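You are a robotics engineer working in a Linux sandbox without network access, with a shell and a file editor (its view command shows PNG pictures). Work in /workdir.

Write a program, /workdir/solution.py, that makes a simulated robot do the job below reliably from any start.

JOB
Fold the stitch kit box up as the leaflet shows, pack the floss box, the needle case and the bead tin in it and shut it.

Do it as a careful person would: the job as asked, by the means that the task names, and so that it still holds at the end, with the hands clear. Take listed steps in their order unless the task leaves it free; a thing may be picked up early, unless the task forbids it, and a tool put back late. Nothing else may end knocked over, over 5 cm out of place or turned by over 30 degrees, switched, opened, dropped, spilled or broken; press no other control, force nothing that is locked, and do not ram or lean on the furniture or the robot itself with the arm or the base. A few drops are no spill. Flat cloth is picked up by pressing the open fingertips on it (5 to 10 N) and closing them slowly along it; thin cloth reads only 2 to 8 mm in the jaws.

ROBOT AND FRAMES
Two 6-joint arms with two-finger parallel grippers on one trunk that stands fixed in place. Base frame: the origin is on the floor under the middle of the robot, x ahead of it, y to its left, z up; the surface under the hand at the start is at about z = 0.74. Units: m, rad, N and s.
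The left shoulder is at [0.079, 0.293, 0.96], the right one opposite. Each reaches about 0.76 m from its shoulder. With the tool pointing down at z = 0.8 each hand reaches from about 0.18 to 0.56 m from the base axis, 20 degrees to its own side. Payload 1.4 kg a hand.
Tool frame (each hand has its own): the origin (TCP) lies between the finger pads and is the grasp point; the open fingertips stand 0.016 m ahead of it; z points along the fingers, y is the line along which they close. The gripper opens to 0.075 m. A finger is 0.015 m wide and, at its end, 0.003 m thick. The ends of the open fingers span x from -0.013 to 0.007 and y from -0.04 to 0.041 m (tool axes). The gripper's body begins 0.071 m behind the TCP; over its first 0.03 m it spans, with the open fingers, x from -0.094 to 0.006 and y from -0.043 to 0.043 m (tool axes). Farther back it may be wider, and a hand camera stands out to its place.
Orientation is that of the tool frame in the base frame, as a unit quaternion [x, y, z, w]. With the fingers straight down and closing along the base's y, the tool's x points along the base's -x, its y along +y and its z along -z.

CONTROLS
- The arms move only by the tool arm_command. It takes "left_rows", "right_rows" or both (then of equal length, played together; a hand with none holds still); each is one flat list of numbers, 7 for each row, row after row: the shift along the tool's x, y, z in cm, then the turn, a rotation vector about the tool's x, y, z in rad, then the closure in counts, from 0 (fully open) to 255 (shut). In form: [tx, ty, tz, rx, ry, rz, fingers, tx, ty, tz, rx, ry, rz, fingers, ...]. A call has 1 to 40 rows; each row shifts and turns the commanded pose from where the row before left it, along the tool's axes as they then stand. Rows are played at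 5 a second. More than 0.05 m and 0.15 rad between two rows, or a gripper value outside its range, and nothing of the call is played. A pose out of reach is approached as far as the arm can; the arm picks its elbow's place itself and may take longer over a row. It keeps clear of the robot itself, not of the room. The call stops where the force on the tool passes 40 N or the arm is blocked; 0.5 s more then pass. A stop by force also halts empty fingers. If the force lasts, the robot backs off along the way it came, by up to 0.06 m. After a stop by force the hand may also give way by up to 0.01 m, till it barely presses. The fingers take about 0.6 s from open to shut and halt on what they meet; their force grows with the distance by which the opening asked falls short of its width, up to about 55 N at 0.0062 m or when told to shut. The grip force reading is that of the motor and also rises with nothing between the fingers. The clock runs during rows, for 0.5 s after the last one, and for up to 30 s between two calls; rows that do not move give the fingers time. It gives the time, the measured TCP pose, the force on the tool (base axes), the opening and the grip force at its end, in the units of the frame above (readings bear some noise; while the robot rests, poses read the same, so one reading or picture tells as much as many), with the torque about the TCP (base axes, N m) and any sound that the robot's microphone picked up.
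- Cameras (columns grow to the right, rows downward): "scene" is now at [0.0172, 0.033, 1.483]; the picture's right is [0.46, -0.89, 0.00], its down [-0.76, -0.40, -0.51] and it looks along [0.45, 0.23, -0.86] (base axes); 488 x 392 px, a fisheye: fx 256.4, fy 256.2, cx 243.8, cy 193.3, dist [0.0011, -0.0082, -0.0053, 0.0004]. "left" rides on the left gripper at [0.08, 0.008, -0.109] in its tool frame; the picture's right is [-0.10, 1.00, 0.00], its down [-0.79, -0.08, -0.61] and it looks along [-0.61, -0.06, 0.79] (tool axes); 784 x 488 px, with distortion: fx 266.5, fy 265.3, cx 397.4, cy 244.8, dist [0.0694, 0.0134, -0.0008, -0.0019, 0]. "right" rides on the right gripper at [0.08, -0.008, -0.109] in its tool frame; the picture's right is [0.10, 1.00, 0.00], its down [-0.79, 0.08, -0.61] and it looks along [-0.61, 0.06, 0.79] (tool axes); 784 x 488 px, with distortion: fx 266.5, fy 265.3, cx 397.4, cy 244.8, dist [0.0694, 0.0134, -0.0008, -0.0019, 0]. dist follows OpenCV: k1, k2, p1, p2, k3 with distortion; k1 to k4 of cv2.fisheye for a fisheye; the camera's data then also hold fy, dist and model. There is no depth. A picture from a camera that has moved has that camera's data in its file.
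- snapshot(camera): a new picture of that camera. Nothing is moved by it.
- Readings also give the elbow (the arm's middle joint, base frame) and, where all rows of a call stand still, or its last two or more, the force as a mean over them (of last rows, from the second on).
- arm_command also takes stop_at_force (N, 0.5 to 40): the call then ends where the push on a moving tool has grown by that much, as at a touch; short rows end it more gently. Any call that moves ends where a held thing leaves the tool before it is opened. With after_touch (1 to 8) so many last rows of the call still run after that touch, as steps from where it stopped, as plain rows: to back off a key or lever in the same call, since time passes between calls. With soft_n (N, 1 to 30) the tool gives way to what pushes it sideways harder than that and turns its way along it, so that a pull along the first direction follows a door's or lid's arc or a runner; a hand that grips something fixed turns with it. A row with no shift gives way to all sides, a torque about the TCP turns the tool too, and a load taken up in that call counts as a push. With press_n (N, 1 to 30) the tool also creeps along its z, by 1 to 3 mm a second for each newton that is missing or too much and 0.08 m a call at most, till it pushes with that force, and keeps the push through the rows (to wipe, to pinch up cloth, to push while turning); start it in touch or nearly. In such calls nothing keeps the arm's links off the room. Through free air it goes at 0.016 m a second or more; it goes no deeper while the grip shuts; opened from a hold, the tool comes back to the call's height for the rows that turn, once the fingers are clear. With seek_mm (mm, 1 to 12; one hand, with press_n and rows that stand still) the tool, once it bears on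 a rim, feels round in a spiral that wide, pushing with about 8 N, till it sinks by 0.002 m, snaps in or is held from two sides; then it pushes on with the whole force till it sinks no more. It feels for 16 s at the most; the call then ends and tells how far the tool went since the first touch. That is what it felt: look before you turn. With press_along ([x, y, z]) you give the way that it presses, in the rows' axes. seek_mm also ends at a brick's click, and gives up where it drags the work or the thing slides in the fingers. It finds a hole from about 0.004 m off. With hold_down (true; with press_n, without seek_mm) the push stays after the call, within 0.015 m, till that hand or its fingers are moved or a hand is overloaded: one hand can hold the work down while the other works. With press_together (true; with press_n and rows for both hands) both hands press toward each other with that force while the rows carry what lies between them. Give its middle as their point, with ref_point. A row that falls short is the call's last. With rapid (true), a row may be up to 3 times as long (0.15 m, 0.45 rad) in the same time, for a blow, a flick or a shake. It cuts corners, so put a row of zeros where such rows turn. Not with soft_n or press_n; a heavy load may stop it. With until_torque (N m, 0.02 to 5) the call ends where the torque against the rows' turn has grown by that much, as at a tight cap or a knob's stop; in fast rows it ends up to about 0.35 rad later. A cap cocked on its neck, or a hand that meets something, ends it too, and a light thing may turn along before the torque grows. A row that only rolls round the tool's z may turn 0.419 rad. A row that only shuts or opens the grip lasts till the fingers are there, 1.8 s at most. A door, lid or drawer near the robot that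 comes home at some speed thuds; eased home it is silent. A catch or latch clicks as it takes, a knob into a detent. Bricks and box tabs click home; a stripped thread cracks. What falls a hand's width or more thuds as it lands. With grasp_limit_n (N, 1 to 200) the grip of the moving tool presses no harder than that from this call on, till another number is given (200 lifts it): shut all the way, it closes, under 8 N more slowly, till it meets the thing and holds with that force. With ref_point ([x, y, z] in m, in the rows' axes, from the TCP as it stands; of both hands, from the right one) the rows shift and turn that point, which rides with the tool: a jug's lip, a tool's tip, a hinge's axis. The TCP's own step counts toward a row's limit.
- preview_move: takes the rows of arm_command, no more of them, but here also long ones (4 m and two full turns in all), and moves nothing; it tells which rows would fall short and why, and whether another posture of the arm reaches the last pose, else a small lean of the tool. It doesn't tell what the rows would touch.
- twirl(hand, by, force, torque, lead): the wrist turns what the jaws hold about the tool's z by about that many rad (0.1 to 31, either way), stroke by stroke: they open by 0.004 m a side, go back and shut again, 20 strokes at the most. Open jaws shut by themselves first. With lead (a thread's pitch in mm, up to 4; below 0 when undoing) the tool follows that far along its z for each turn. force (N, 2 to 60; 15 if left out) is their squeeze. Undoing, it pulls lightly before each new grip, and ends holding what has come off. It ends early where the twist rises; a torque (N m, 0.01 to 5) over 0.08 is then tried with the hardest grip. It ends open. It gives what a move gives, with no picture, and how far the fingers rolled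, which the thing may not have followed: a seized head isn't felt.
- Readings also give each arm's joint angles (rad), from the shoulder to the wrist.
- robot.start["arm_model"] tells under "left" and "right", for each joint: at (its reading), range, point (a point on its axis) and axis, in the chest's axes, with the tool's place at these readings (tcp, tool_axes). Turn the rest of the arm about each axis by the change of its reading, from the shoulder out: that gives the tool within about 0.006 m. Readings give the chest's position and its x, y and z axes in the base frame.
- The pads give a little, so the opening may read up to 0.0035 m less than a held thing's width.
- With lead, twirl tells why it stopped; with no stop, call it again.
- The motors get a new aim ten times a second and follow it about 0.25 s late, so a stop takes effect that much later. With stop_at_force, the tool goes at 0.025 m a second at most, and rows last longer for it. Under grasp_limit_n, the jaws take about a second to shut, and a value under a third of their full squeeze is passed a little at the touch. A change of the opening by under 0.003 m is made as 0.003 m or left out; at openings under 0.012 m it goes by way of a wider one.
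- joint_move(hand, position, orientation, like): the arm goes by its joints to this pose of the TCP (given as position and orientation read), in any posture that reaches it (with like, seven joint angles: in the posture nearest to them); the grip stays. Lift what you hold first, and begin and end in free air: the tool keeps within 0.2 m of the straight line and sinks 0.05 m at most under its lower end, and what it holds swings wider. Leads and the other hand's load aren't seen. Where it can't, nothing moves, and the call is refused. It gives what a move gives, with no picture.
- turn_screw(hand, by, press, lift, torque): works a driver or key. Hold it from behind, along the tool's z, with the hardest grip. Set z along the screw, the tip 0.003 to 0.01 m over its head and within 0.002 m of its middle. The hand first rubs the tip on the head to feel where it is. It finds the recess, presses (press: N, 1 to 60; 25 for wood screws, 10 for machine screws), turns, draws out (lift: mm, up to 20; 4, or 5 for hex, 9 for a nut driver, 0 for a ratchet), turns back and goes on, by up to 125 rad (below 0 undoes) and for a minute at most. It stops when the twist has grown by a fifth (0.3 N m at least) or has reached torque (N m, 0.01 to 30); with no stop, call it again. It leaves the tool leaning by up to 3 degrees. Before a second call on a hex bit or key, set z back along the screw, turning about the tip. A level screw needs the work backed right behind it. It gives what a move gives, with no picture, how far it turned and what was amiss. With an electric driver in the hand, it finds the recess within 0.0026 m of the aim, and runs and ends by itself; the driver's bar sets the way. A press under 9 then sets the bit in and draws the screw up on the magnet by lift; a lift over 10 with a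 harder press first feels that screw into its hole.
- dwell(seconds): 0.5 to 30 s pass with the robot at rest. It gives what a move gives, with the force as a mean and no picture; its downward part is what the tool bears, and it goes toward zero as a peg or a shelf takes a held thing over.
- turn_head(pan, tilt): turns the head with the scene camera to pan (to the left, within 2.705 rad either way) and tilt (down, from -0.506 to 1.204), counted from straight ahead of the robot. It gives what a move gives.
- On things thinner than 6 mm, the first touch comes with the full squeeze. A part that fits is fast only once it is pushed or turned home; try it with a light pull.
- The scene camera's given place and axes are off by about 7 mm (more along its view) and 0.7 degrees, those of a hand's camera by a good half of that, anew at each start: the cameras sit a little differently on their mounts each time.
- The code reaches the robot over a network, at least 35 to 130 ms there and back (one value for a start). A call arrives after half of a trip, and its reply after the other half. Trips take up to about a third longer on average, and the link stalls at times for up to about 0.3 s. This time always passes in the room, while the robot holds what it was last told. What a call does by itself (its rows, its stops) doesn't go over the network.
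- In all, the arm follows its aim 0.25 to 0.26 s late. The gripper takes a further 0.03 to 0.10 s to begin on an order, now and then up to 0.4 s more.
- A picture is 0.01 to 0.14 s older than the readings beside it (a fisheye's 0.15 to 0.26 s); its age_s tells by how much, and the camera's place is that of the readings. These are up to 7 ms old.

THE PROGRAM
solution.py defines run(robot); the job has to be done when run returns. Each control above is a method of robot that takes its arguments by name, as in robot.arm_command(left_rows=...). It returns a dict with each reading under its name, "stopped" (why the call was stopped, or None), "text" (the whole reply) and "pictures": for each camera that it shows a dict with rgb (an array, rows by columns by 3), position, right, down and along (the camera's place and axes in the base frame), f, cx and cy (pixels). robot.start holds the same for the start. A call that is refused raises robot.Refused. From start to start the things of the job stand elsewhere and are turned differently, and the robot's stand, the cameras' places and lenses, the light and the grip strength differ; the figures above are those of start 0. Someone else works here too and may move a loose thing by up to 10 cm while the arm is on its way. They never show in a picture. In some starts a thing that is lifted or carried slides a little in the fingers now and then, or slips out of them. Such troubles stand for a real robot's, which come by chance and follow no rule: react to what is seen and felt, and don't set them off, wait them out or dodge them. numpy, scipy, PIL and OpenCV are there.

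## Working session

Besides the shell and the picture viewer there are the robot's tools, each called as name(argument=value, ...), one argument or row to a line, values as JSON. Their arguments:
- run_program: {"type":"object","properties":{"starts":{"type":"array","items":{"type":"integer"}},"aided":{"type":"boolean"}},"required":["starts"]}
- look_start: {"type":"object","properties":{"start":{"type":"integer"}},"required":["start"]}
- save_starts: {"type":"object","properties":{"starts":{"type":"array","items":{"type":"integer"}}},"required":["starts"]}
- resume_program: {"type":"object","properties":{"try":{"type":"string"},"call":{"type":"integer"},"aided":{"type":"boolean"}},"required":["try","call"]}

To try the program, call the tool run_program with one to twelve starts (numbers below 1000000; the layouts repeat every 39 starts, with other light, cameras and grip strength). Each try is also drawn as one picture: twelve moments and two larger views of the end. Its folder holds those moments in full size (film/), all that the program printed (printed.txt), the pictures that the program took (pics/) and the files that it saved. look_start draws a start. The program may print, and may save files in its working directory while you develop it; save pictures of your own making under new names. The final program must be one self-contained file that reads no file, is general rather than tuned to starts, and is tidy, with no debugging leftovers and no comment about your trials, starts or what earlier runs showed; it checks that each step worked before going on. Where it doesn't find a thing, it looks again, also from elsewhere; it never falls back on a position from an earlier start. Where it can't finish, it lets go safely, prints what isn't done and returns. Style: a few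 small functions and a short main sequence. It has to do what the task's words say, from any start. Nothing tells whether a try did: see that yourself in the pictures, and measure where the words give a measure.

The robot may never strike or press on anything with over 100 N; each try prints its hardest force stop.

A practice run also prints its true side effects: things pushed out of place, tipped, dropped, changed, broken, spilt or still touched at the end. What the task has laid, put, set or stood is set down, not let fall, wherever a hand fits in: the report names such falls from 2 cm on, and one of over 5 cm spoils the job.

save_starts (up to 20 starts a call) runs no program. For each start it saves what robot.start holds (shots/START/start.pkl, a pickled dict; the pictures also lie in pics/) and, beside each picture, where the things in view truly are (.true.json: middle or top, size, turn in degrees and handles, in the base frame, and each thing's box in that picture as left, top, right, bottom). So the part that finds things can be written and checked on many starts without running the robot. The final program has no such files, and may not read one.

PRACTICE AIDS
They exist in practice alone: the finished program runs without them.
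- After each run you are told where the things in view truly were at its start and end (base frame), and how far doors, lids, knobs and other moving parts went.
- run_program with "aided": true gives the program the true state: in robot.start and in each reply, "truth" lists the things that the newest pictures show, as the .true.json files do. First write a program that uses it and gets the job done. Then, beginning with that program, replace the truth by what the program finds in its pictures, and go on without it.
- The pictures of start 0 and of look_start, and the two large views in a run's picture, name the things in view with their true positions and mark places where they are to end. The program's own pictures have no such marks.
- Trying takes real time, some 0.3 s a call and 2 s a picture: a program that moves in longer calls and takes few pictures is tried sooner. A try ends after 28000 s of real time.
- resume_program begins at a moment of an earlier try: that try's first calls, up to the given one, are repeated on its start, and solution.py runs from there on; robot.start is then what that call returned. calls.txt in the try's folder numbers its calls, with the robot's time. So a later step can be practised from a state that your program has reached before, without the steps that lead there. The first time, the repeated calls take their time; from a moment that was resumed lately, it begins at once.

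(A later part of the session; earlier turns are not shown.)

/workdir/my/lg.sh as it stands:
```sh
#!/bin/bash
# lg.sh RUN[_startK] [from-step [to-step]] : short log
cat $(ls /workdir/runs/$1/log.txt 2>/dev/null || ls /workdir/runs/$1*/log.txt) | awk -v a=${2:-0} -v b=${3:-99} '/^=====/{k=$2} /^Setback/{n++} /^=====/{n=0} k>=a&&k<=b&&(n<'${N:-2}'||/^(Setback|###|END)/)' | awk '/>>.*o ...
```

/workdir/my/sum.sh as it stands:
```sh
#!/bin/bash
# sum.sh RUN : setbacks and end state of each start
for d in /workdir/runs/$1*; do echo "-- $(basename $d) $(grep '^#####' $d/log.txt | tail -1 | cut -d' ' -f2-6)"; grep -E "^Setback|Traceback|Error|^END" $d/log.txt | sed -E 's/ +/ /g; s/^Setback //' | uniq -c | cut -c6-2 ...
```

```bash
cd /workdir; my/sum.sh 081 2>&1 | tail -80; grep -B6 -A6 "force on" runs/081_start1036/log.txt | cut -c1-260
```

```text
-- 081_start1024 16 call 384 t834 True
 1 END box[399. -13. 1.] 9 t0 BW88 LID92 FL87 LLW89 RLW94 fuv[25 23 13]0? nuv[ 19 -25 11]0? buv[-47 -5 12]73?
-- 081_start1027 16 call 389 t823 True
 1 (make room): the bead tin is not where it was
 1 END box[394. -13. 1.] 9 t0 BW87 LID92 FL87 LLW92 RLW93 fuv[29 25 13]0? nuv[ 19 -27 11]0? buv[-46 -8 12]71?
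-- 081_start1036 16 call 378 t822 True
 1 (fold up the left side): stopped in row 22 (right hand): the force on the tool passed its limit at 40 N (the readings are from after the stop); the commanded pose is now the measured one
 1 END box[398. -16. 1.] 7 t0 WT85.0 BW88 LID95 FL85 LLW92 RLW92 fuv[31 22 13]-1? nuv[ 18 -30 11]-2? buv[-44 -8 12]-15?
-- 081_start1038 16 call 375 t799 True
 1 END box[403. -17. 1.] 8 t0 BW87 LID92 FL88 LLW91 RLW94 fuv[27 21 13]0? nuv[ 19 -28 11]0? buv[-45 -6 12]-64?
-- 081_start1040 16 call 356 t769 True
 1 END box[401. -15. 1.] 10 t0 WT83.8 IW95.2 BW88 LID92 FL88 LLW92 RLW94 fuv[27 23 13]-1? nuv[ 22 -26 11]0? buv[-43 -5 12]18?
-- 081_start1041 16 call 381 t820 True
 1 END box[401. -12. 1.] 8 t0 WT82.9 IW96.2 BW88 LID92 FL88 LLW91 RLW93 fuv[25 24 13]-1? nuv[ 20 -25 11]1? buv[-45 -4 12]-29?
-- 081_start1049 16 call 387 t836 True
 1 (make room): the floss box is not where it was
 1 END box[402. -15. 1.] 7 t0 WT84.9 BW87 LID92 FL87 LLW92 RLW93 fuv[25 21 13]0? nuv[ 18 -28 11]0? buv[-46 -7 12]-33?
-- 081_start1054 16 call 372 t815 True
 1 END box[409. -23. 1.] 6 t0 WT84.6 BW87 LID92 FL87 LLW91 RLW94 fuv[25 20 13]-1? nuv[ 19 -28 11]-1? buv[-47 -8 12]15?
-- 081_start1055 16 call 370 t787 True
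 1 END box[398. -18. 1.] 10 t0 WT84.2 BW88 LID95 FL85 LLW92 RLW94 fuv[28 25 13]-1? nuv[ 21 -27 11]0? buv[-45 -4 12]79?
-- 081_start1074 16 call 374 t792 True
 1 END box[402. -25. 1.] 7 t0 BW88 LID92 FL88 LLW91 RLW94 fuv[26 22 13]-2? nuv[ 19 -28 11]-1? buv[-47 -8 12]76?
-- 081_start1081 16 call 380 t824 True
 1 END box[400. -17. 1.] 9 t0 BW88 LID94 FL85 LLW92 RLW92 fuv[24 24 13]-1? nuv[ 17 -27 11]-1? buv[-47 -5 12]50?
-- 081_start1082 16 call 372 t788 True
 1 END box[402. -16. 1.] 8 t0 WT83.5 IW95.6 BW87 LID92 FL87 LLW91 RLW93 fuv[28 21 13]-1? nuv[ 21 -26 11]1? buv[-48 -7 12]21?
##### 1 call 45 t90 True box[513. 204.   1.] 26 t0
===== 2 fold up the left side
 49 look n144 [514.6 199.2  25.7]  l[ 3 -6 -1  2 -1 -2] m0.00 | box[513. 204.   1.] 26 t0
 50 dragged   t104 l[-12.1  33.6   4.1] F[-2  0 -5] | box[408.  13.   1.] 29 t0
 52 look n392 [407.7   8.4  29.6] share 0.94 | box[408.  13.   1.] 29 t0
 55 look n182 [409.4   8.5  29.2]  l[ 4 -6 -2  2 -1 -2] m0.00 | box[408.  13.   1.] 29 t0
   >>56 stopped in row 22 (right hand): the force on the tool passed its limit at 40 N (the readings are from after the stop); the commanded pose is now the measured one
Setback (fold up the left side): stopped in row 22 (right hand): the force on the tool passed its limit at 40 N (the readings are from after the stop); the commanded pose is now the measured one
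 60 look n62 [405.5 -26.7  64.4] share 0.66 | box[387.  -5.   2.] 79 t0
 63 look n33 [404.4 -27.3  65. ]  l[ 5 -6  0  1 -2 -2] m0.10 | box[387.  -5.   2.] 79 t0
 64 dragged   t133 l[110.3  60.6   4.4] F[ 0  6 -6] r[-161.   -73.7   -4.6] F[ 12   0 -16] | box[378.  -1.   2.] 87 t0 LID-1
 66 look n305 [379.4  -4.4  86.2] share 0.68 | box[378.  -1.   2.] 87 t0 LID-1
 69 look n151 [378.9  -6.7  86.8]  l[ 4 -6 -1  1 -1 -2] m0.00 | box[378.  -1.   2.] 87 t0 LID-1
 70 dragged   t141 l[109.4  89.2   4. ] F[ 0 -3 -5] r[-113.6  -99.4    2.3] F[ 1 -5 -3] | box[404.   2.   2.] 90 t0 LID-1
```

```bash
cd /workdir; N=9 W=220 my/lg.sh 081_start1036 45 72; sed -n 50,62p runs/081_start1036/calls.txt | cut -c1-300; wc -l src/*.py; cat src/d_job.py
```

```text
50 103.6 s arm_command
51 105.1 s arm_command
52 105.2 s snapshot
53 107.4 s arm_command
54 109.6 s dwell
55 109.8 s snapshot
56 115.7 s arm_command
57 118.7 s arm_command
58 121.8 s arm_command
59 123.9 s arm_command
60 124.0 s snapshot
61 126.6 s arm_command
62 128.8 s dwell
  139 src/a_geom.py
  293 src/b_vis.py
  252 src/c_arm.py
  225 src/d_job.py
   89 src/dbg.py
  176 src/e_items.py
  333 src/f_fold.py
   45 src/g_main.py
   41 src/harness.py
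 1593 total


# ---------------------------------------------------------------- looking and moving about
# Places (x, y, yaw) of the box at which both hands reach it.
CROSSWISE = 390, 60, 0
PACKING = 400, -20, 8


class Bench:
    """The table with the box and the items on it, as the robot sees and moves them."""

    def __init__(self, robot):
        self.rig = Rig(robot)
        self.left, self.right = self.rig.hands
        self.box = Box((400, 100, 0))
        self.items = make_items()
        self.near_edge = self.right_edge = None
        self.grip = None  # the right hand's pose in box axes, while it holds the front wall
        self.in_work = {}  # the folds that a setback may leave at any of some angles

    def go(self, paths, **options):
        """Move hands through lists of (true pose, gap[, force pushed with])."""
        self.rig.play({hand: [(hand.aim_for(step[0], *step[2:]), step[1]) for step in path] for hand, path in paths.items()}, **options)

    def at(self, u, v, z=0.0):
        return apply(flat_frame(*self.box.place), (u, v, z))

    def hinge(self, name):
        """The middle of a crease that lies on the table, and the way out from it."""
        point, _, out = crease(name)
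        T = flat_frame(*self.box.place)
        return apply(T, point), T[:3, :3] @ out

    def travel(self, goals, gap):
        """Take hands to poses, over whatever of the box stands near their way."""
        paths = {}
        for hand, T in goals.items():
            height = self.box.height_near(np.linspace(hand.tip(), T[:3, 3], 12)) + 25
            paths[hand] = [(raised(P, max(0, height - P[2, 3])), opening) for P, opening in ((hand.true(), hand.gap), (T, gap))] + [(T, gap)]
        self.go(paths, speed=42, turn=8)
        for hand in goals:
            if hand.adrift:
                self.rig.realign(hand)

    def park(self, *hands):
        spots = {hand: np.array([[330, 260 * hand.side, 0]]) for hand in hands}
        self.travel({hand: pose(spot[0] + max(150, self.box.height_near(spot) + 40) * Z, leaning(-Y * hand.side, 10))
                     for hand, spot in spots.items()}, 75)

    def stand_aside(self, *hands):
        """Take hands out of the head camera's view of the table."""
        self.travel({hand: pose((200, 470 * hand.side, 200), -Z, rot(Z, 30 * hand.side) @ Y) for hand in hands}, 75)

    def withdraw(self):
        """Set the box level, let go of it and take both hands clear."""
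        for hand in self.rig.hands:
            if hand is self.right and self.grip is not None:
                self.shift(self.box.place)
            T, gap = hand.true(), min(75, hand.width + 25) if hand.width > 1 else 0
            back = T @ frame(p=-60 * Z)
            self.go({hand: [(T, gap)] * 3 + [(back, gap), (raised(back, max(0, 150 - back[2, 3])), gap)]}, speed=20)
        self.grip = None
        self.park(*self.rig.hands)

    def look(self, *cameras, moved=(8, 8, 4), loose=None, unknown=None):
        """Fit the box to new pictures from hands, or from the head (None). `loose` gives the
        spread of folds that may be a little off, `unknown` the angles that others may have."""
        views = [self.rig.view(hand) for hand in cameras]
        before, loose = self.box.place, dict(loose or {})
        if unknown:
            self.box.scan(views, unknown)
            self.box.fit(views, moved, loose)
            self.box.scan(views, unknown)
            loose.update(dict.fromkeys(unknown, 6))
        support = self.box.fit(views, moved, loose)
        seen(self, cameras, views, support, loose)
        check(all(self.box.missing(view) < 0.25 for hand, view in zip(cameras, views) if hand), 'the box is not seen where it was')
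        for hand, view in zip(cameras, views):
            if hand:
                hand.learn(view.error)
        check(apart(before, self.box.place) < 30, 'the box has moved')
        return views

    def find_box(self):
        """Seek the box all over the table: at first turned any way, later about as it was."""
        view, spread = self.rig.view(), 180 if self.rig.head_error is None else 40
        for _ in range(2 if self.in_work else 1):
            self.box.scan([view], self.in_work)
            share = self.box.search(view, self.box.place[2] + np.arange(-spread, spread, 5))
        support = self.box.fit([view], reaches=(16, 10, 6, 4, 4))
        seen(self, [None], [view], support, None, f'share {share:.2f}')
        check(share > 0.35, 'the box is not seen')
        return view

    def recover(self):
        """After a setback let go of everything, and see how the box stands now."""
        self.withdraw()
        self.find_box()
        if self.in_work:
            self.look(None, *self.rig.hands, unknown=self.in_work)

    def survey(self):
        """Find the table's edges and the blank, and learn how the cameras sit."""
        self.stand_aside(*self.rig.hands)
        self.rig.note(self.rig.robot.turn_head(pan=0.0, tilt=1.1))
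        view = self.find_box()
        self.near_edge = 450 - table_edge(view, np.array([450, 0, 0]), -X, 380)
        self.right_edge = -330 - table_edge(view, np.array([480, -330, 0]), -Y, 130)
        self.park(*self.rig.hands)
        for hand in self.rig.hands:
            for _ in range(4):
                if self.rig.find_mount(hand):
                    break
                self.go({hand: [(frame(p=(35, -15 * hand.side, 0)) @ hand.true(), 75)]})
        self.rig.head_error = self.look(None, *self.rig.hands, moved=(15, 15, 4))[0].error
        note('edges', self.near_edge, self.right_edge, 'mounts', self.left.mount, self.right.mount)

    # ---- moving the box
    def touch_pose(self, hand, point):
        """Fingertips on a point, leaning away from the other hand, and outward as far as the reach asks."""
        lean = np.clip((np.linalg.norm(hand.away(point)) - 400) / 4.5, 0, 50)
        roll = np.interp(point[0], (250, 310), (-35 * hand.side, 0))
        return pose(point, leaning(hand.away(point), lean) - 0.35 * hand.side * Y, rot(Z, -roll) @ Y)

    def drag(self, goal, spots):
        """Slide the blank to a place with fingertips pressed on it. spots: hand -> (u, v)"""
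        start = self.box.place
        way = np.array([*(goal[:2] - start[:2]), wrap(goal[2] - start[2])])
        places = [start + share * way for share in np.linspace(0, 1, 2 + int(abs(way[2]) / 15))]
        tracks = {hand: [self.touch_pose(hand, apply(flat_frame(*place), (*spot, CARD))) for place in places] for hand, spot in spots.items()}
        self.go({hand: [(raised(track[0], 60), 0)] for hand, track in tracks.items()}, speed=40)
        self.look(next(iter(spots)))
        self.go({hand: [(track[0], 0), (track[0], 0, -5 * Z)]
                 + [(B, 0, -5 * Z + 3.5 * (B - A)[:3, 3] / (apart(A[:, 3], B[:, 3]) + 1)) for A, B in zip(track, track[1:])]
                 for hand, track in tracks.items()}, speed=15)
        show(self, 'dragged', *spots)
        self.go({hand: [(track[-1], 0), (raised(track[-1], 60), 0)] for hand, track in tracks.items()})
        self.box.place = places[-1]
        self.find_box()

    def turn_blank(self, goal):
        """Turn the flat blank by two opposite ears, in strokes that keep the hands side by side."""
        for _ in range(8):
            place, left = self.box.place, wrap(goal[2] - self.box.place[2])
            if abs(left) < 8 and apart(goal, place) < 20:
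                return
            middle = np.array([goal[0], goal[1] + 110 * (left < -40)])  # keeps the lid's sweep off the items
            if abs(place[1] - middle[1]) > 150 or place[1] > 220 or place[0] < 362 or place[1] < middle[1] - 50 and left < -40:
                hand = self.left if place[1] > -50 else self.right
                self.park(self.right if hand is self.left else self.left)
                self.drag(np.array([*middle, place[2]]), {hand: (0, 45)})
                continue
            strokes = []
            for spot in ((110, 95), (-110, 95), (110, -95), (-110, -95)):
                skew = wrap(np.degrees(np.arctan2(spot[1], spot[0])) + place[2] - 90)
                if abs(skew) < 60:
                    turn = np.clip(skew + left, -55, 55) - skew
                    strokes.append((abs(left - turn) + 0.1 * abs(skew + turn / 2), turn, spot))
            _, turn, spot = min(strokes)
            self.drag(np.array([*middle, place[2] + turn]), {self.left: spot, self.right: -np.array(spot)})
        raise Setback('the blank does not slide')

    def take(self, hand, grip):
        """Grip an upright wall. grip: the hand's pose in box axes."""
        self.travel({hand: raised(flat_frame(*self.box.place) @ grip, 55)}, 45)
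        self.look(hand)
        T = flat_frame(*self.box.place) @ grip
        self.go({hand: [(T, 45), (T, 0)]}, speed=20, wait=3, grasp_limit_n=30)
        show(self, 'gripped', hand)
        check(0.8 < hand.width < 16, 'the wall is not in the fingers')

    def release(self, hand):
        T = hand.true()
        self.go({hand: [(T, 40)] * 2 + [(raised(T, 60), 40)]}, speed=20)

    def slide(self, hand, grip, goal, tilt=0):
        """Slide the gripped box to a place, and tip it onto its front edge."""
        start, path = np.r_[self.box.place, self.box.folds['base']], []
        way = np.array([*(goal[:2] - start[:2]), wrap(goal[2] - start[2]), tilt - start[3]])
        for share in np.linspace(0, 1, 2 + int(abs(way[2:]).max() / 12))[1:]:
            self.box.place, self.box.folds['base'] = (start + share * way)[:3], (start + share * way)[3]
            path.append((self.box.frames()['base'] @ grip, 0))
        self.go({hand: path + [(*path[-1], -4 * Z)]}, speed=20, turn=5)
        show(self, 'slid', hand)

    def bring(self, goal):
        """See that the box, with its front not yet folded, stands at a place."""
        goal = np.array(goal, float)
        sides = [s for s in (1, -1) if self.box.folds['side', s] > 60]
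        if not sides:
            self.turn_blank(goal)
        elif apart(goal, self.box.place) > 25 or abs(wrap(goal[2] - self.box.place[2])) > 10:
            hand, other = self.rig.hands[::sides[0]]
            s = min(sides, key=lambda s: np.linalg.norm(hand.away(self.at(90 * s, 0))))
            grip = pose((90 * s, 0, 20), leaning(-Y, 15), X)
            self.park(other)
            self.take(hand, grip)
            self.slide(hand, grip, goal)
            self.release(hand)
            self.look(None, hand, moved=(15, 15, 10), loose={('side', s): 5 for s in sides})

    def shift(self, goal, tilt=0):
        """Hold the box by its folded front wall with the right hand, and slide it to a place."""
        if self.grip is None:
            self.take(self.right, pose((-20, -68, 18)))
            self.grip = pose((-20, -68, 18))
        self.slide(self.right, self.grip, np.array(goal, float), tilt)

    def set_free(self):
        if self.grip is not None:
            self.release(self.right)
            self.grip = None

    def hold(self, hand, u, v, lean=33):
        """Press the card down at a point; gives the hand's pose."""
        def finger():
            return pose(self.at(u, v, CARD), leaning(-Y * hand.side, lean) + self.touch_pose(hand, self.at(u, v))[0, 2] * X)

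        self.travel({hand: raised(finger(), 65)}, 0)
        self.look(hand)
        self.go({hand: [(finger(), 0), (finger(), 0, -18 * Z)]}, speed=14)
        return finger()

    def let_go(self, hand, held):
        self.go({hand: [(held, 0), (raised(held, 70), 0)]})
```

```bash
cd /workdir; cat src/f_fold.py src/g_main.py
```

```text
# ---------------------------------------------------------------- folding
# How a finger pad carries an edge up, in steps of its bearing from the crease and its push inward and up:
# the first steps, those to try in turn after them, and the bearing that is enough.
LIFT_WALL = [(5, 10.2, 1.6), (13, 11.2, 4), (25, 11.8, 2)], [(46, 11.5, up) for up in (-2, 0, 2, 4)], 44
LIFT_STRIP = [(5, 10.2, 1.6), (13, 10.6, 1.65)], [(25, inward, -0.6) for inward in (10.8, 12, 13.2, 14.4)], 35.5


class Job(Packer):
    """The folds, in the leaflet's order. Creases spring back, so each is bent well past square."""

    def lift_edge(self, hand, holder, held, name, length, lift, overhang=0):
        """Raise a flat panel: push a finger pad against its edge and carry that up by friction."""
        gap, (first, tries, enough) = 60, lift

        def finger(point):
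            T = pose(point, leaning(-out, 4), out * np.sign(out[1]))
            return frame(p=-T[:3, 1] * np.sign(out[1]) * gap / 2) @ T

        def carrying(a, inward, up):
            return finger(hinge + length * polar(out, a)), gap, up * Z - inward * out

        hinge, out = self.hinge(name)
        self.travel({hand: finger(hinge + (length + overhang + 14) * out + 30 * Z)}, gap)
        if not overhang:
            self.look(hand)
        hinge, out = self.hinge(name)
        edge = hinge + length * out - CARD / 2 * Z
        self.go({hand: [(finger(edge + (overhang + 11) * out + 8 * Z), gap), (finger(edge + (overhang + 10) * out), gap, -5 * Z),
                        (finger(edge + 10 * out), gap, -5 * Z), carrying(-2, 10, -5)],
                 holder: [(held, 0, -18 * Z)] * 3 + [(held, 0, -18 * Z + 6 * out)]}, speed=9)
        show(self, 'in', hand, holder)
        self.go({hand: [carrying(*step) for step in first]}, speed=3)
        for step in tries:
            self.go({hand: [carrying(*step)]}, speed=3)
            angle = bearing(hand.tip() + gap / 2 * out - hinge, out)
            show(self, f'up {angle:.0f}', hand, holder)
            if angle > enough:
                break
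        clear = edge + (overhang + 20) * out + (overhang + 62) * Z
        self.go({hand: [(finger(hinge + (length + 12) * polar(out, angle)), gap), (finger(clear), gap), (finger(clear + 25 * out), 0)],
                 holder: [(held, 0, -18 * Z)]}, speed=15)

    def fold_over(self, hand, name, angle, overhang=0):
        """Go under a raised wall with the shut fingers and push it over, harder while they lag."""
        hinge, out = self.hinge(name)

        def finger(point):
            return pose(point, leaning(-out, 42), out * np.sign(out[1]))

        self.go({hand: [(finger(hinge + (70 + overhang) * out + 25 * Z), 0)]})
        self.go({hand: [(finger(hinge + (65 + overhang) * out + 2 * Z), 0), (finger(hinge + 37 * out + 5 * Z), 0, -2 * out)]}, speed=6)
        show(self, 'under', hand)
        reached, force = 0, 2
        for _ in range(18):
            aim = min(reached + 28, angle + 10)
            self.go({hand: [(finger(hinge + 34 * polar(out, aim)), 0, force * polar(out, (reached + aim) / 2 + 90))]}, speed=6)
            reached = bearing(hand.tip() - hinge, out)
            show(self, f'over {reached:.0f} {force:.0f}', hand)
            force = np.clip(force + (aim - reached) / 7, 0, 22)
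            if reached > angle:
                break
        self.rig.dwell(angle / 25)
        self.go({hand: [(finger(hinge + 35 * polar(out, 0.67 * angle)), 0), (finger(hinge + (45 + overhang) * out + 0.47 * angle * Z), 0)]}, speed=20)

    def fold_side(self, s):
        name, (hand, holder) = ('side', s), self.rig.hands[::s]
        self.bring((np.clip(self.near_edge + 120, 378, 450), 0, 90))
        self.in_work = {name: range(0, 110, 6)}
        self.travel({hand: pose(self.at(s * 160, 0, 80), leaning(-Y * hand.side, 12))}, 0)
        held = self.hold(holder, -s * 22, 0)
        if self.box.folds[name] < 12:
            self.lift_edge(hand, holder, held, name, 47.9, LIFT_WALL)
        else:
            self.look(hand, loose={name: 5})
        self.fold_over(hand, name, 150)
        self.let_go(holder, held)
        self.box.folds.update({name: 90, ('front ear', s): -30, ('back ear', s): -30})
        self.look(None, holder, hand, unknown=self.in_work)
        check(self.box.folds[name] > 80, 'the side springs back')

    def swing_ear(self, hand, name, angle):
        """Swing an ear in round its upright crease, with the shut fingers as a peg."""
        def peg(turn, lift=0, force=0):
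            T = self.box.frames()[PANELS[name][0]]
            point, _, out = crease(name)
            root = apply(T, point + name[1] * 113 * X)
            radial, onward = (T[:3, :3] @ polar(out, a) for a in (turn, turn + 90))
            lean = np.degrees(np.arcsin(np.clip((np.linalg.norm(hand.away(root)) - 440) / 186, 0, 0.8)))
            along = leaning(hand.away(root), lean) - 0.3 * hand.side * Y
            return pose(root + 38 * radial - 10 * onward + lift * Z, along, rot(Z, -hand.side * 25 * (root[0] < 330)) @ Y), 0, force * onward

        self.in_work = {name: range(-42, 105, 12)}
        self.travel({hand: peg(-62, 50)[0]}, 0)
        self.look(hand)
        self.go({hand: [peg(-62, 45), peg(-62)] + [peg(a, 0, 2) for a in (-35, -10, 15, 40, 60, *range(85, angle - 10, 25), angle)]}, speed=12)
        T, _, onward = peg(angle, 0, 1)
        lag = (T[:3, 3] - hand.tip()) @ onward
        show(self, f'ear {lag:.0f}', hand)
        self.rig.dwell(3.5)
        self.go({hand: [peg(0.75 * angle, 5), peg(0.45 * angle, 15), peg(0.45 * angle, 50)]}, speed=20)
        self.box.folds[name] = 90
        self.look(None, hand, unknown=self.in_work)
        check(lag < 9 and self.box.folds[name] > 50, 'the ear stays out')

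    def fold_front_ear(self, s):
        self.bring(CROSSWISE)
        self.take(self.left, pose((s * 87, 48, 24), leaning(-Y, 30), X))
        self.box.folds['side', s] = 90
        self.swing_ear(self.right, ('front ear', s), 142)
        self.release(self.left)

    def fork(self, inward, z, lean, gap, push=(0, 0)):
        """A step that sets the right hand's outer fingertip so far inward of the front crease,
        leaning inward, and pushing inward and up with a force."""
        hinge, out = self.hinge('front')
        T = pose(hinge - inward * out + (z - hinge[2]) * Z, leaning(-out, lean), -out)
        return frame(p=T[:3, 1] * gap / 2) @ T, gap, -push[0] * out + push[1] * Z

    def raise_front(self, held):
        """Break the front's creases: bend the inner wall up, lift the wall by that bend, and push it upright."""
        folds = self.box.folds
        for _ in range(4):
            if folds['front'] > 30:
                return
            if folds['front'] + folds['top'] < 20:
                self.lift_edge(self.right, self.left, held, 'front', 99.3, LIFT_STRIP)
            elif folds['front'] < 15:
                self.lift_edge(self.right, self.left, held, 'front', 48, LIFT_WALL, 45)
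            self.fold_over(self.right, 'front', 76, 45)
            self.go({self.right: [self.fork(-115, 30, 50, 0), self.fork(-115, 110, 25, 0)]})
            self.look(None, self.left, self.right, unknown=self.in_work)
        check(folds['front'] > 30, 'the front stays flat')

    def roll_front(self):
        """Hold the front wall up with one finger, and roll the inner wall over with the other."""
        for steps in ([(-135, 60, 55, 58), (-115, 14, 55, 58), (-70, 14, 55, 58), (-35, 22, 55, 58, (1, 0)), (-18, 25, 55, 58, (1.5, -1))],
                      [(-9, 25, 48, 56, (2, -2)), (-6, 25, 35, 50, (2, -3)), (-5, 24, 20, 42, (2, -5))],
                      [(-4, 20, 5, 36, (1, -7)), (-3, 8, 0, 33, (0, -9))]):
            self.go({self.right: [self.fork(*step) for step in steps]}, speed=10, turn=5)
            show(self, 'roll', self.right)
        check(self.right.tip()[2] < 30, 'the inner wall does not roll over')

    def hook_tabs(self, held):
        """Squeeze the double wall, draw its foot to the slots with a finger pad, and push it down into them."""
        for gap in (24, 10.8):
            self.go({self.right: [self.fork(-1.5, 9, 0, gap)]}, speed=3, wait=5, grasp_limit_n=50)
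            show(self, f'gap{gap}', self.right)
        out = self.hinge('front')[1]
        for steps in ([(9, 4, 0), (24, 4, 0), (24, 10, 0), (24, 16, 0)], [(20, 16, 8), (16, 16, 14), (12, 13, 16)], [(10, 9, 14), (10, 4, 6)]):
            self.go({self.right: [self.fork(-20, z, -5, 28, (-outward, -down)) for z, outward, down in steps],
                     self.left: [(held, 0, -22 * Z - 0.5 * outward * out) for _, outward, _ in steps]}, speed=5, wait=1)
            show(self, 'hook', self.right, self.left)
        self.go({self.right: [self.fork(-14, 12, 0, 34), self.fork(-28, 16, 0, 62), self.fork(-28, 85, 0, 62)], self.left: [(held, 0, -18 * Z)]}, speed=15)

    def seat_front(self):
        """Press on the top of the double wall to push its tabs home."""
        self.travel({self.right: pose(self.at(0, -67, 77), leaning(Y, 3), -X)}, 30)
        self.look(self.right)
        top = pose(self.at(0, -67, 52), leaning(Y, 3), -X)
        self.go({self.right: [(raised(top, 12), 30), (top, 30), (top, 30, -22 * Z)]}, speed=8, wait=3)
        show(self, 'seated', self.right)
        self.go({self.right: [(top, 30), (raised(top, 40), 30)]})

    def fold_front(self):
        self.bring(CROSSWISE)
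        self.in_work = {'front': range(0, 91, 10), 'top': range(0, 91, 15)}
        self.travel({self.right: pose(self.at(0, -170, 100), leaning(Y, 12))}, 20)
        held = self.hold(self.left, 0, 28)
        if self.box.folds['front'] < 80:
            self.raise_front(held)
            self.roll_front()
        else:
            self.look(self.right)
            self.go({self.right: [self.fork(-8, z, 0, 45) for z in (75, 9)]}, speed=15)
        self.in_work['inner'] = (0, 45, 90)
        self.hook_tabs(held)
        self.let_go(self.left, held)
        self.park(self.left)
        if not self.rig.clicks:
            self.box.scan([self.rig.view(hand) for hand in (None, *self.rig.hands)], self.in_work)
            note('scan', [self.box.folds[name] for name in self.in_work])
            check(self.box.folds['front'] >= 80, 'the front springs open')
        self.box.folds.update(front=90, top=88, inner=92)
        self.box.folds.update({(name, s): 90 for name in ('side', 'front ear') for s in (-1, 1)})
        self.seat_front()
        check(self.rig.clicks, 'the tabs have not clicked home')

    def fold_back_ear(self, s):
        if apart(self.box.place, CROSSWISE) > 25:
            self.shift(CROSSWISE)
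            self.set_free()
        held = self.hold(self.right, 0, -15, 25)
        self.swing_ear(self.left, ('back ear', s), 145 if s > 0 else 168)  # the fingers are broader on their far side
        self.let_go(self.right, held)

    def fold_back(self):
        """With the box tipped forward, grip lid and flap as one and draw them round the back crease."""
        def grip(back, gap, off=0, tilt=0, pull=0):
            frames = self.box.frames({'back': back, 'base': tilt})
            return frames['lid'] @ pose((0, 235 + off, CARD / 2), -Y, -Z), gap, pull * (frames['lid'][:3, 1] + frames['back'][:3, 2] / 2)

        hand, folds = self.left, self.box.folds
        if folds['lid'] > 15 and folds['back'] < 20:  # the lid has bent instead, as an ear is in the back's way
            for s in (1, -1):
                self.fold_back_ear(s)
        self.in_work = {'back': range(0, 70, 8), 'lid': range(0, 70, 10)}
        self.travel({hand: pose((380, 270, 260), leaning(-Y, 30))}, 60)
        self.shift((420, -20, 20), max(0, 40 - folds['back'] / 2 - folds['lid'] / 2))
        self.go({hand: [grip(folds['back'], 60, 85, folds['base'])]})
        self.look(None, hand, loose={'base': 4, 'back': 2})
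        back, tilt = folds['back'], folds['base']
        self.go({hand: [grip(back, 60, 65, tilt), grip(back, 60, 0, tilt), grip(back, 0, 0, tilt)]}, speed=15, wait=5, grasp_limit_n=30)
        show(self, 'grip', hand, self.right)
        check(0.8 < hand.width < 6, 'the lid is not in the fingers')
        tilts = np.linspace(tilt, 0, 5)[1:]
        self.go({hand: [grip(back + tilt - t, 0, 0, t, 2) for t in tilts],
                 self.right: [(self.box.frames({'base': t})['base'] @ self.grip, 0, -4 * Z) for t in tilts]}, speed=12, turn=4)
        folds['base'] = 0
        self.go({hand: [grip(a, 0, 0, 0, 3) for a in np.linspace(back + tilt, 90 - folds['lid'] * 0.7, 6)[1:]]}, speed=15, turn=5)
        show(self, 'up', hand, self.right, snap=True)
        self.rig.dwell(8)
        last = 52 - folds['lid'] / 2
        self.go({hand: [grip(last + 14, 0), grip(last, 0)] + [grip(last, 50, off) for off in (0, 0, 0, 85)]}, speed=20)
        folds['back'] = last - 14
        self.look(None, hand, unknown={'back': range(0, 70, 6)})
        self.look(None, hand, self.right, loose={'back': 20, 'lid': 20})
        check(folds['back'] > 20, 'the back springs flat')

    def fold_wing(self, s):
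        """Grip a wing from the lid's end and twist it in round its crease."""
        hand, name = self.left, ('wing', s)

        def grip(turn, gap, off=0):
            return self.box.frames({name: turn})[name] @ pose((s * 111, 212 + off, CARD / 2), rot(Z, -s * 12) @ -Y, -s * Z), gap

        self.in_work = {'back': range(8, 60, 8), name: range(0, 130, 12)}
        self.go({hand: [(raised(hand.true(), max(0, 240 - hand.tip()[2])), 50)]})
        self.shift((442, -20, 29), max(0, (42 if s > 0 else 60) - self.box.folds['back'] - self.box.folds['lid']))
        start = self.box.folds[name]
        self.go({hand: [grip(start, 60, 75)]})
        self.look(None, hand, loose={'base': 3, 'back': 6, 'lid': 2})
        self.go({hand: [grip(start, 60, 40), grip(start, 60), grip(start, 0)]}, speed=15, wait=5, grasp_limit_n=30)
        show(self, 'grip', hand, self.right)
        check(0.8 < hand.width < 6, 'the wing is not in the fingers')
        self.go({hand: [grip(a, 0) for a in np.linspace(start, 160, 12)[1:]]}, speed=10, turn=6)
        show(self, 'twisted', hand, self.right, snap=True)
        self.rig.dwell(9)
        self.go({hand: [grip(a, 0) for a in (140, 120, 100, 90)] + [grip(90, 25)] * 3 + [grip(90, 25, 75)]}, speed=20)
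        self.box.folds[name] = 90
        self.look(None, hand, loose={'back': 6, 'lid': 2}, unknown={name: range(0, 130, 6)})
        check(self.box.folds[name] > 82, 'the wing springs back')

    def fold_flap(self):
        """Grip the flap and turn it in round its crease while the lid goes down."""
        def grip(back, turn, gap, off=0):
            return self.box.frames({'back': back, 'flap': turn})['flap'] @ pose((-30, 265 + off, CARD / 2), -Y, -Z), gap

        hand, start = self.left, self.box.folds['flap']
        self.in_work = {'back': range(8, 60, 8), 'flap': range(0, 110, 12)}
        self.travel({hand: pose((380, 250, 260), leaning(-Y, 30))}, 50)
        self.shift((385, 45, 0))
        self.go({hand: [grip(self.box.folds['back'], start, 50, 55)]})
        self.look(None, hand, loose={'back': 6, 'lid': 2})
        back = self.box.folds['back']
        self.go({hand: [grip(back, start, 50, 40), grip(back, start, 50), grip(back, start, 0)]}, speed=15, wait=5, grasp_limit_n=30)
        show(self, 'grip', hand, self.right)
        check(0.8 < hand.width < 6, 'the flap is not in the fingers')
        self.go({hand: [grip(*folds, 0) for folds in np.linspace((back, start), (15, 128), 11)[1:]]}, speed=10, turn=6)
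        show(self, 'twisted', hand, self.right, snap=True)
        self.rig.dwell(9)
        self.go({hand: [grip(*folds, 0) for folds in ((22, 108), (30, 92), (38, 78))] + [grip(38, 78, 40)] * 3 + [grip(38, 78, 40, 60)]}, speed=20)
        self.box.folds.update(back=26, flap=74)
        self.look(None, hand, loose={'back': 8, 'lid': 2}, unknown={'flap': range(0, 110, 6)})
        check(self.box.folds['flap'] > 60, 'the flap springs back')
        self.stand_aside(hand)

    def on_lid(self, back, lid, reach, press=0, forward=0):
        """A step that sets the shut fingertips on the outside of the lid, so far from its crease."""
        T = self.box.frames({'back': back, 'lid': lid})['lid']
        out = self.hinge('back')[1]
        return pose(apply(T, (0, 119.6 + reach, -1)), leaning(-out, np.interp(lid, (20, 70), (57, 25))), out), 0, press * T[:3, 2] - forward * out

    def steer_flap(self):
        """Push the back wall up and the lid over, while a finger on the front wall steers the flap in."""
        def horn(lean):
            return self.fork(-1.5, 37, lean, np.interp(lean, (17, 42), (19, 23)), (2, -1))

        hand, guide = self.rig.hands
        if apart(self.box.place, PACKING) > 25:
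            self.shift(PACKING)
            self.set_free()
        self.take(guide, pose((0, -68, 35)))
        held, out = flat_frame(*self.box.place) @ pose((0, -68, 35)), self.hinge('back')[1]
        self.go({hand: [(pose((380, 330, 200), leaning(-Y, 30)), 0), self.on_lid(25, 0, 190)]}, speed=40)
        self.look(None, guide, loose={'back': 10})
        self.go({hand: [self.on_lid(back, 0, reach) for back, reach in ((4, 165), (5, 117), (25, 112), (40, 102), (55, 85))]}, speed=20)
        show(self, '55', hand, guide, snap=True)
        self.go({hand: [self.on_lid(70, 0, 82), self.on_lid(90, 0, 82, 1), self.on_lid(90, 12, 82, 2), self.on_lid(90, 24, 80, 2.5)],
                 guide: [(held, 0, -4 * Z + out)]}, speed=12)
        show(self, 'lid24', hand, guide, snap=True)
        self.go({guide: [self.fork(-1.5, 35, 0, 23, (2, -1))] * 2 + [horn(42)]}, speed=8, turn=5)
        show(self, 'horn', hand, guide, snap=True)
        for lean, low_enough, pushes in ((42, 92, ((40, 2.5), (56, 2.5), (58, 3.5), (60, 4.5), (62, 6))),
                                         (17, 65, ((66, 5), (76, 7), (78, 10), (78, 13)))):
            self.go({guide: [horn(lean)]}, speed=6, turn=3)
            for lid, press in pushes:
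                if hand.tip()[2] > low_enough:
                    self.go({hand: [self.on_lid(90, lid, 80, press, 2 * (lid > 50))]}, speed=6, turn=3)
                    show(self, f'{lid} {lean}', hand, guide, snap=True)
        check(hand.tip()[2] < 68, 'the lid does not go down')
        self.go({guide: [self.fork(-3, 38, 17, 19), self.fork(-10, 62, 17, 19), self.fork(-30, 75, 25, 19)],
                 hand: [self.on_lid(90, 80, 80, 6, 1)]}, speed=8)
        show(self, 'out', hand, guide, snap=True)

    def shut_lid(self):
        """Bring the lid down with its flap inside the front wall, and press it home."""
        hand, folds = self.left, self.box.folds
        self.in_work = {'back': range(10, 95, 10), 'lid': range(0, 100, 10)}
        if folds['back'] + folds['lid'] < 150:
            self.steer_flap()
        else:
            self.travel({hand: self.on_lid(90, 60, 80)[0]}, 0)
        for press in (3, 4.5, 6, 8, 11):
            if hand.tip()[2] > 50:
                self.go({hand: [self.on_lid(90, 90, 80, press, 1)]}, speed=3, wait=1)
                show(self, f'press{press}', hand)
        self.go({hand: [self.on_lid(90, 90, 80), (raised(self.on_lid(90, 90, 80)[0], 70), 0)]}, speed=10)
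        self.rig.dwell(2)
        folds.update(back=90, lid=90, flap=90)
        self.look(None, self.right, loose={'back': 3}, unknown={'lid': range(0, 100, 5)})
        check(folds['lid'] > 84, 'the lid springs open')


# ---------------------------------------------------------------- the job
def steps(job):
    floss_box, needle_case, bead_tin = job.items
    return [('look over the table', job.survey),
            ('make room', job.clear_place),
            ('fold up the left side', job.fold_side, -1),
            ('fold up the right side', job.fold_side, 1),
            ('fold in the right front ear', job.fold_front_ear, 1),
            ('fold in the left front ear', job.fold_front_ear, -1),
            ('fold the front over the ears', job.fold_front),
            ('fold in the right back ear', job.fold_back_ear, 1),
            ('fold in the left back ear', job.fold_back_ear, -1),
            ('fold up the back', job.fold_back),
            ('fold in the right wing', job.fold_wing, 1),
            ('fold in the left wing', job.fold_wing, -1),
            ('fold in the flap', job.fold_flap),
            ('pack the floss box', job.pack, floss_box),
            ('pack the needle case', job.pack, needle_case),
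            ('pack the bead tin', job.pack, bead_tin),
            ('shut the lid', job.shut_lid)]


def attempt(job, what, step, *arguments):
    """Do a step; after a setback let go, look for the box and begin the step again."""
    for again in range(6):
        try:
            if again:
                job.recover()
            step(*arguments)
            job.in_work = {}
            return True
        except (Setback, job.rig.robot.Refused) as trouble:
            print(f'Setback ({what}): {trouble}')
    return False


def run(robot):
    job = Job(robot)
    to_do = steps(job)
    while to_do and attempt(job, *to_do[0]):
        to_do.pop(0)
    attempt(job, 'take the hands clear', job.withdraw)
    print('Not done: ' + '; '.join(step[0] for step in to_do) if to_do else 'The box is folded, packed and shut.')
```

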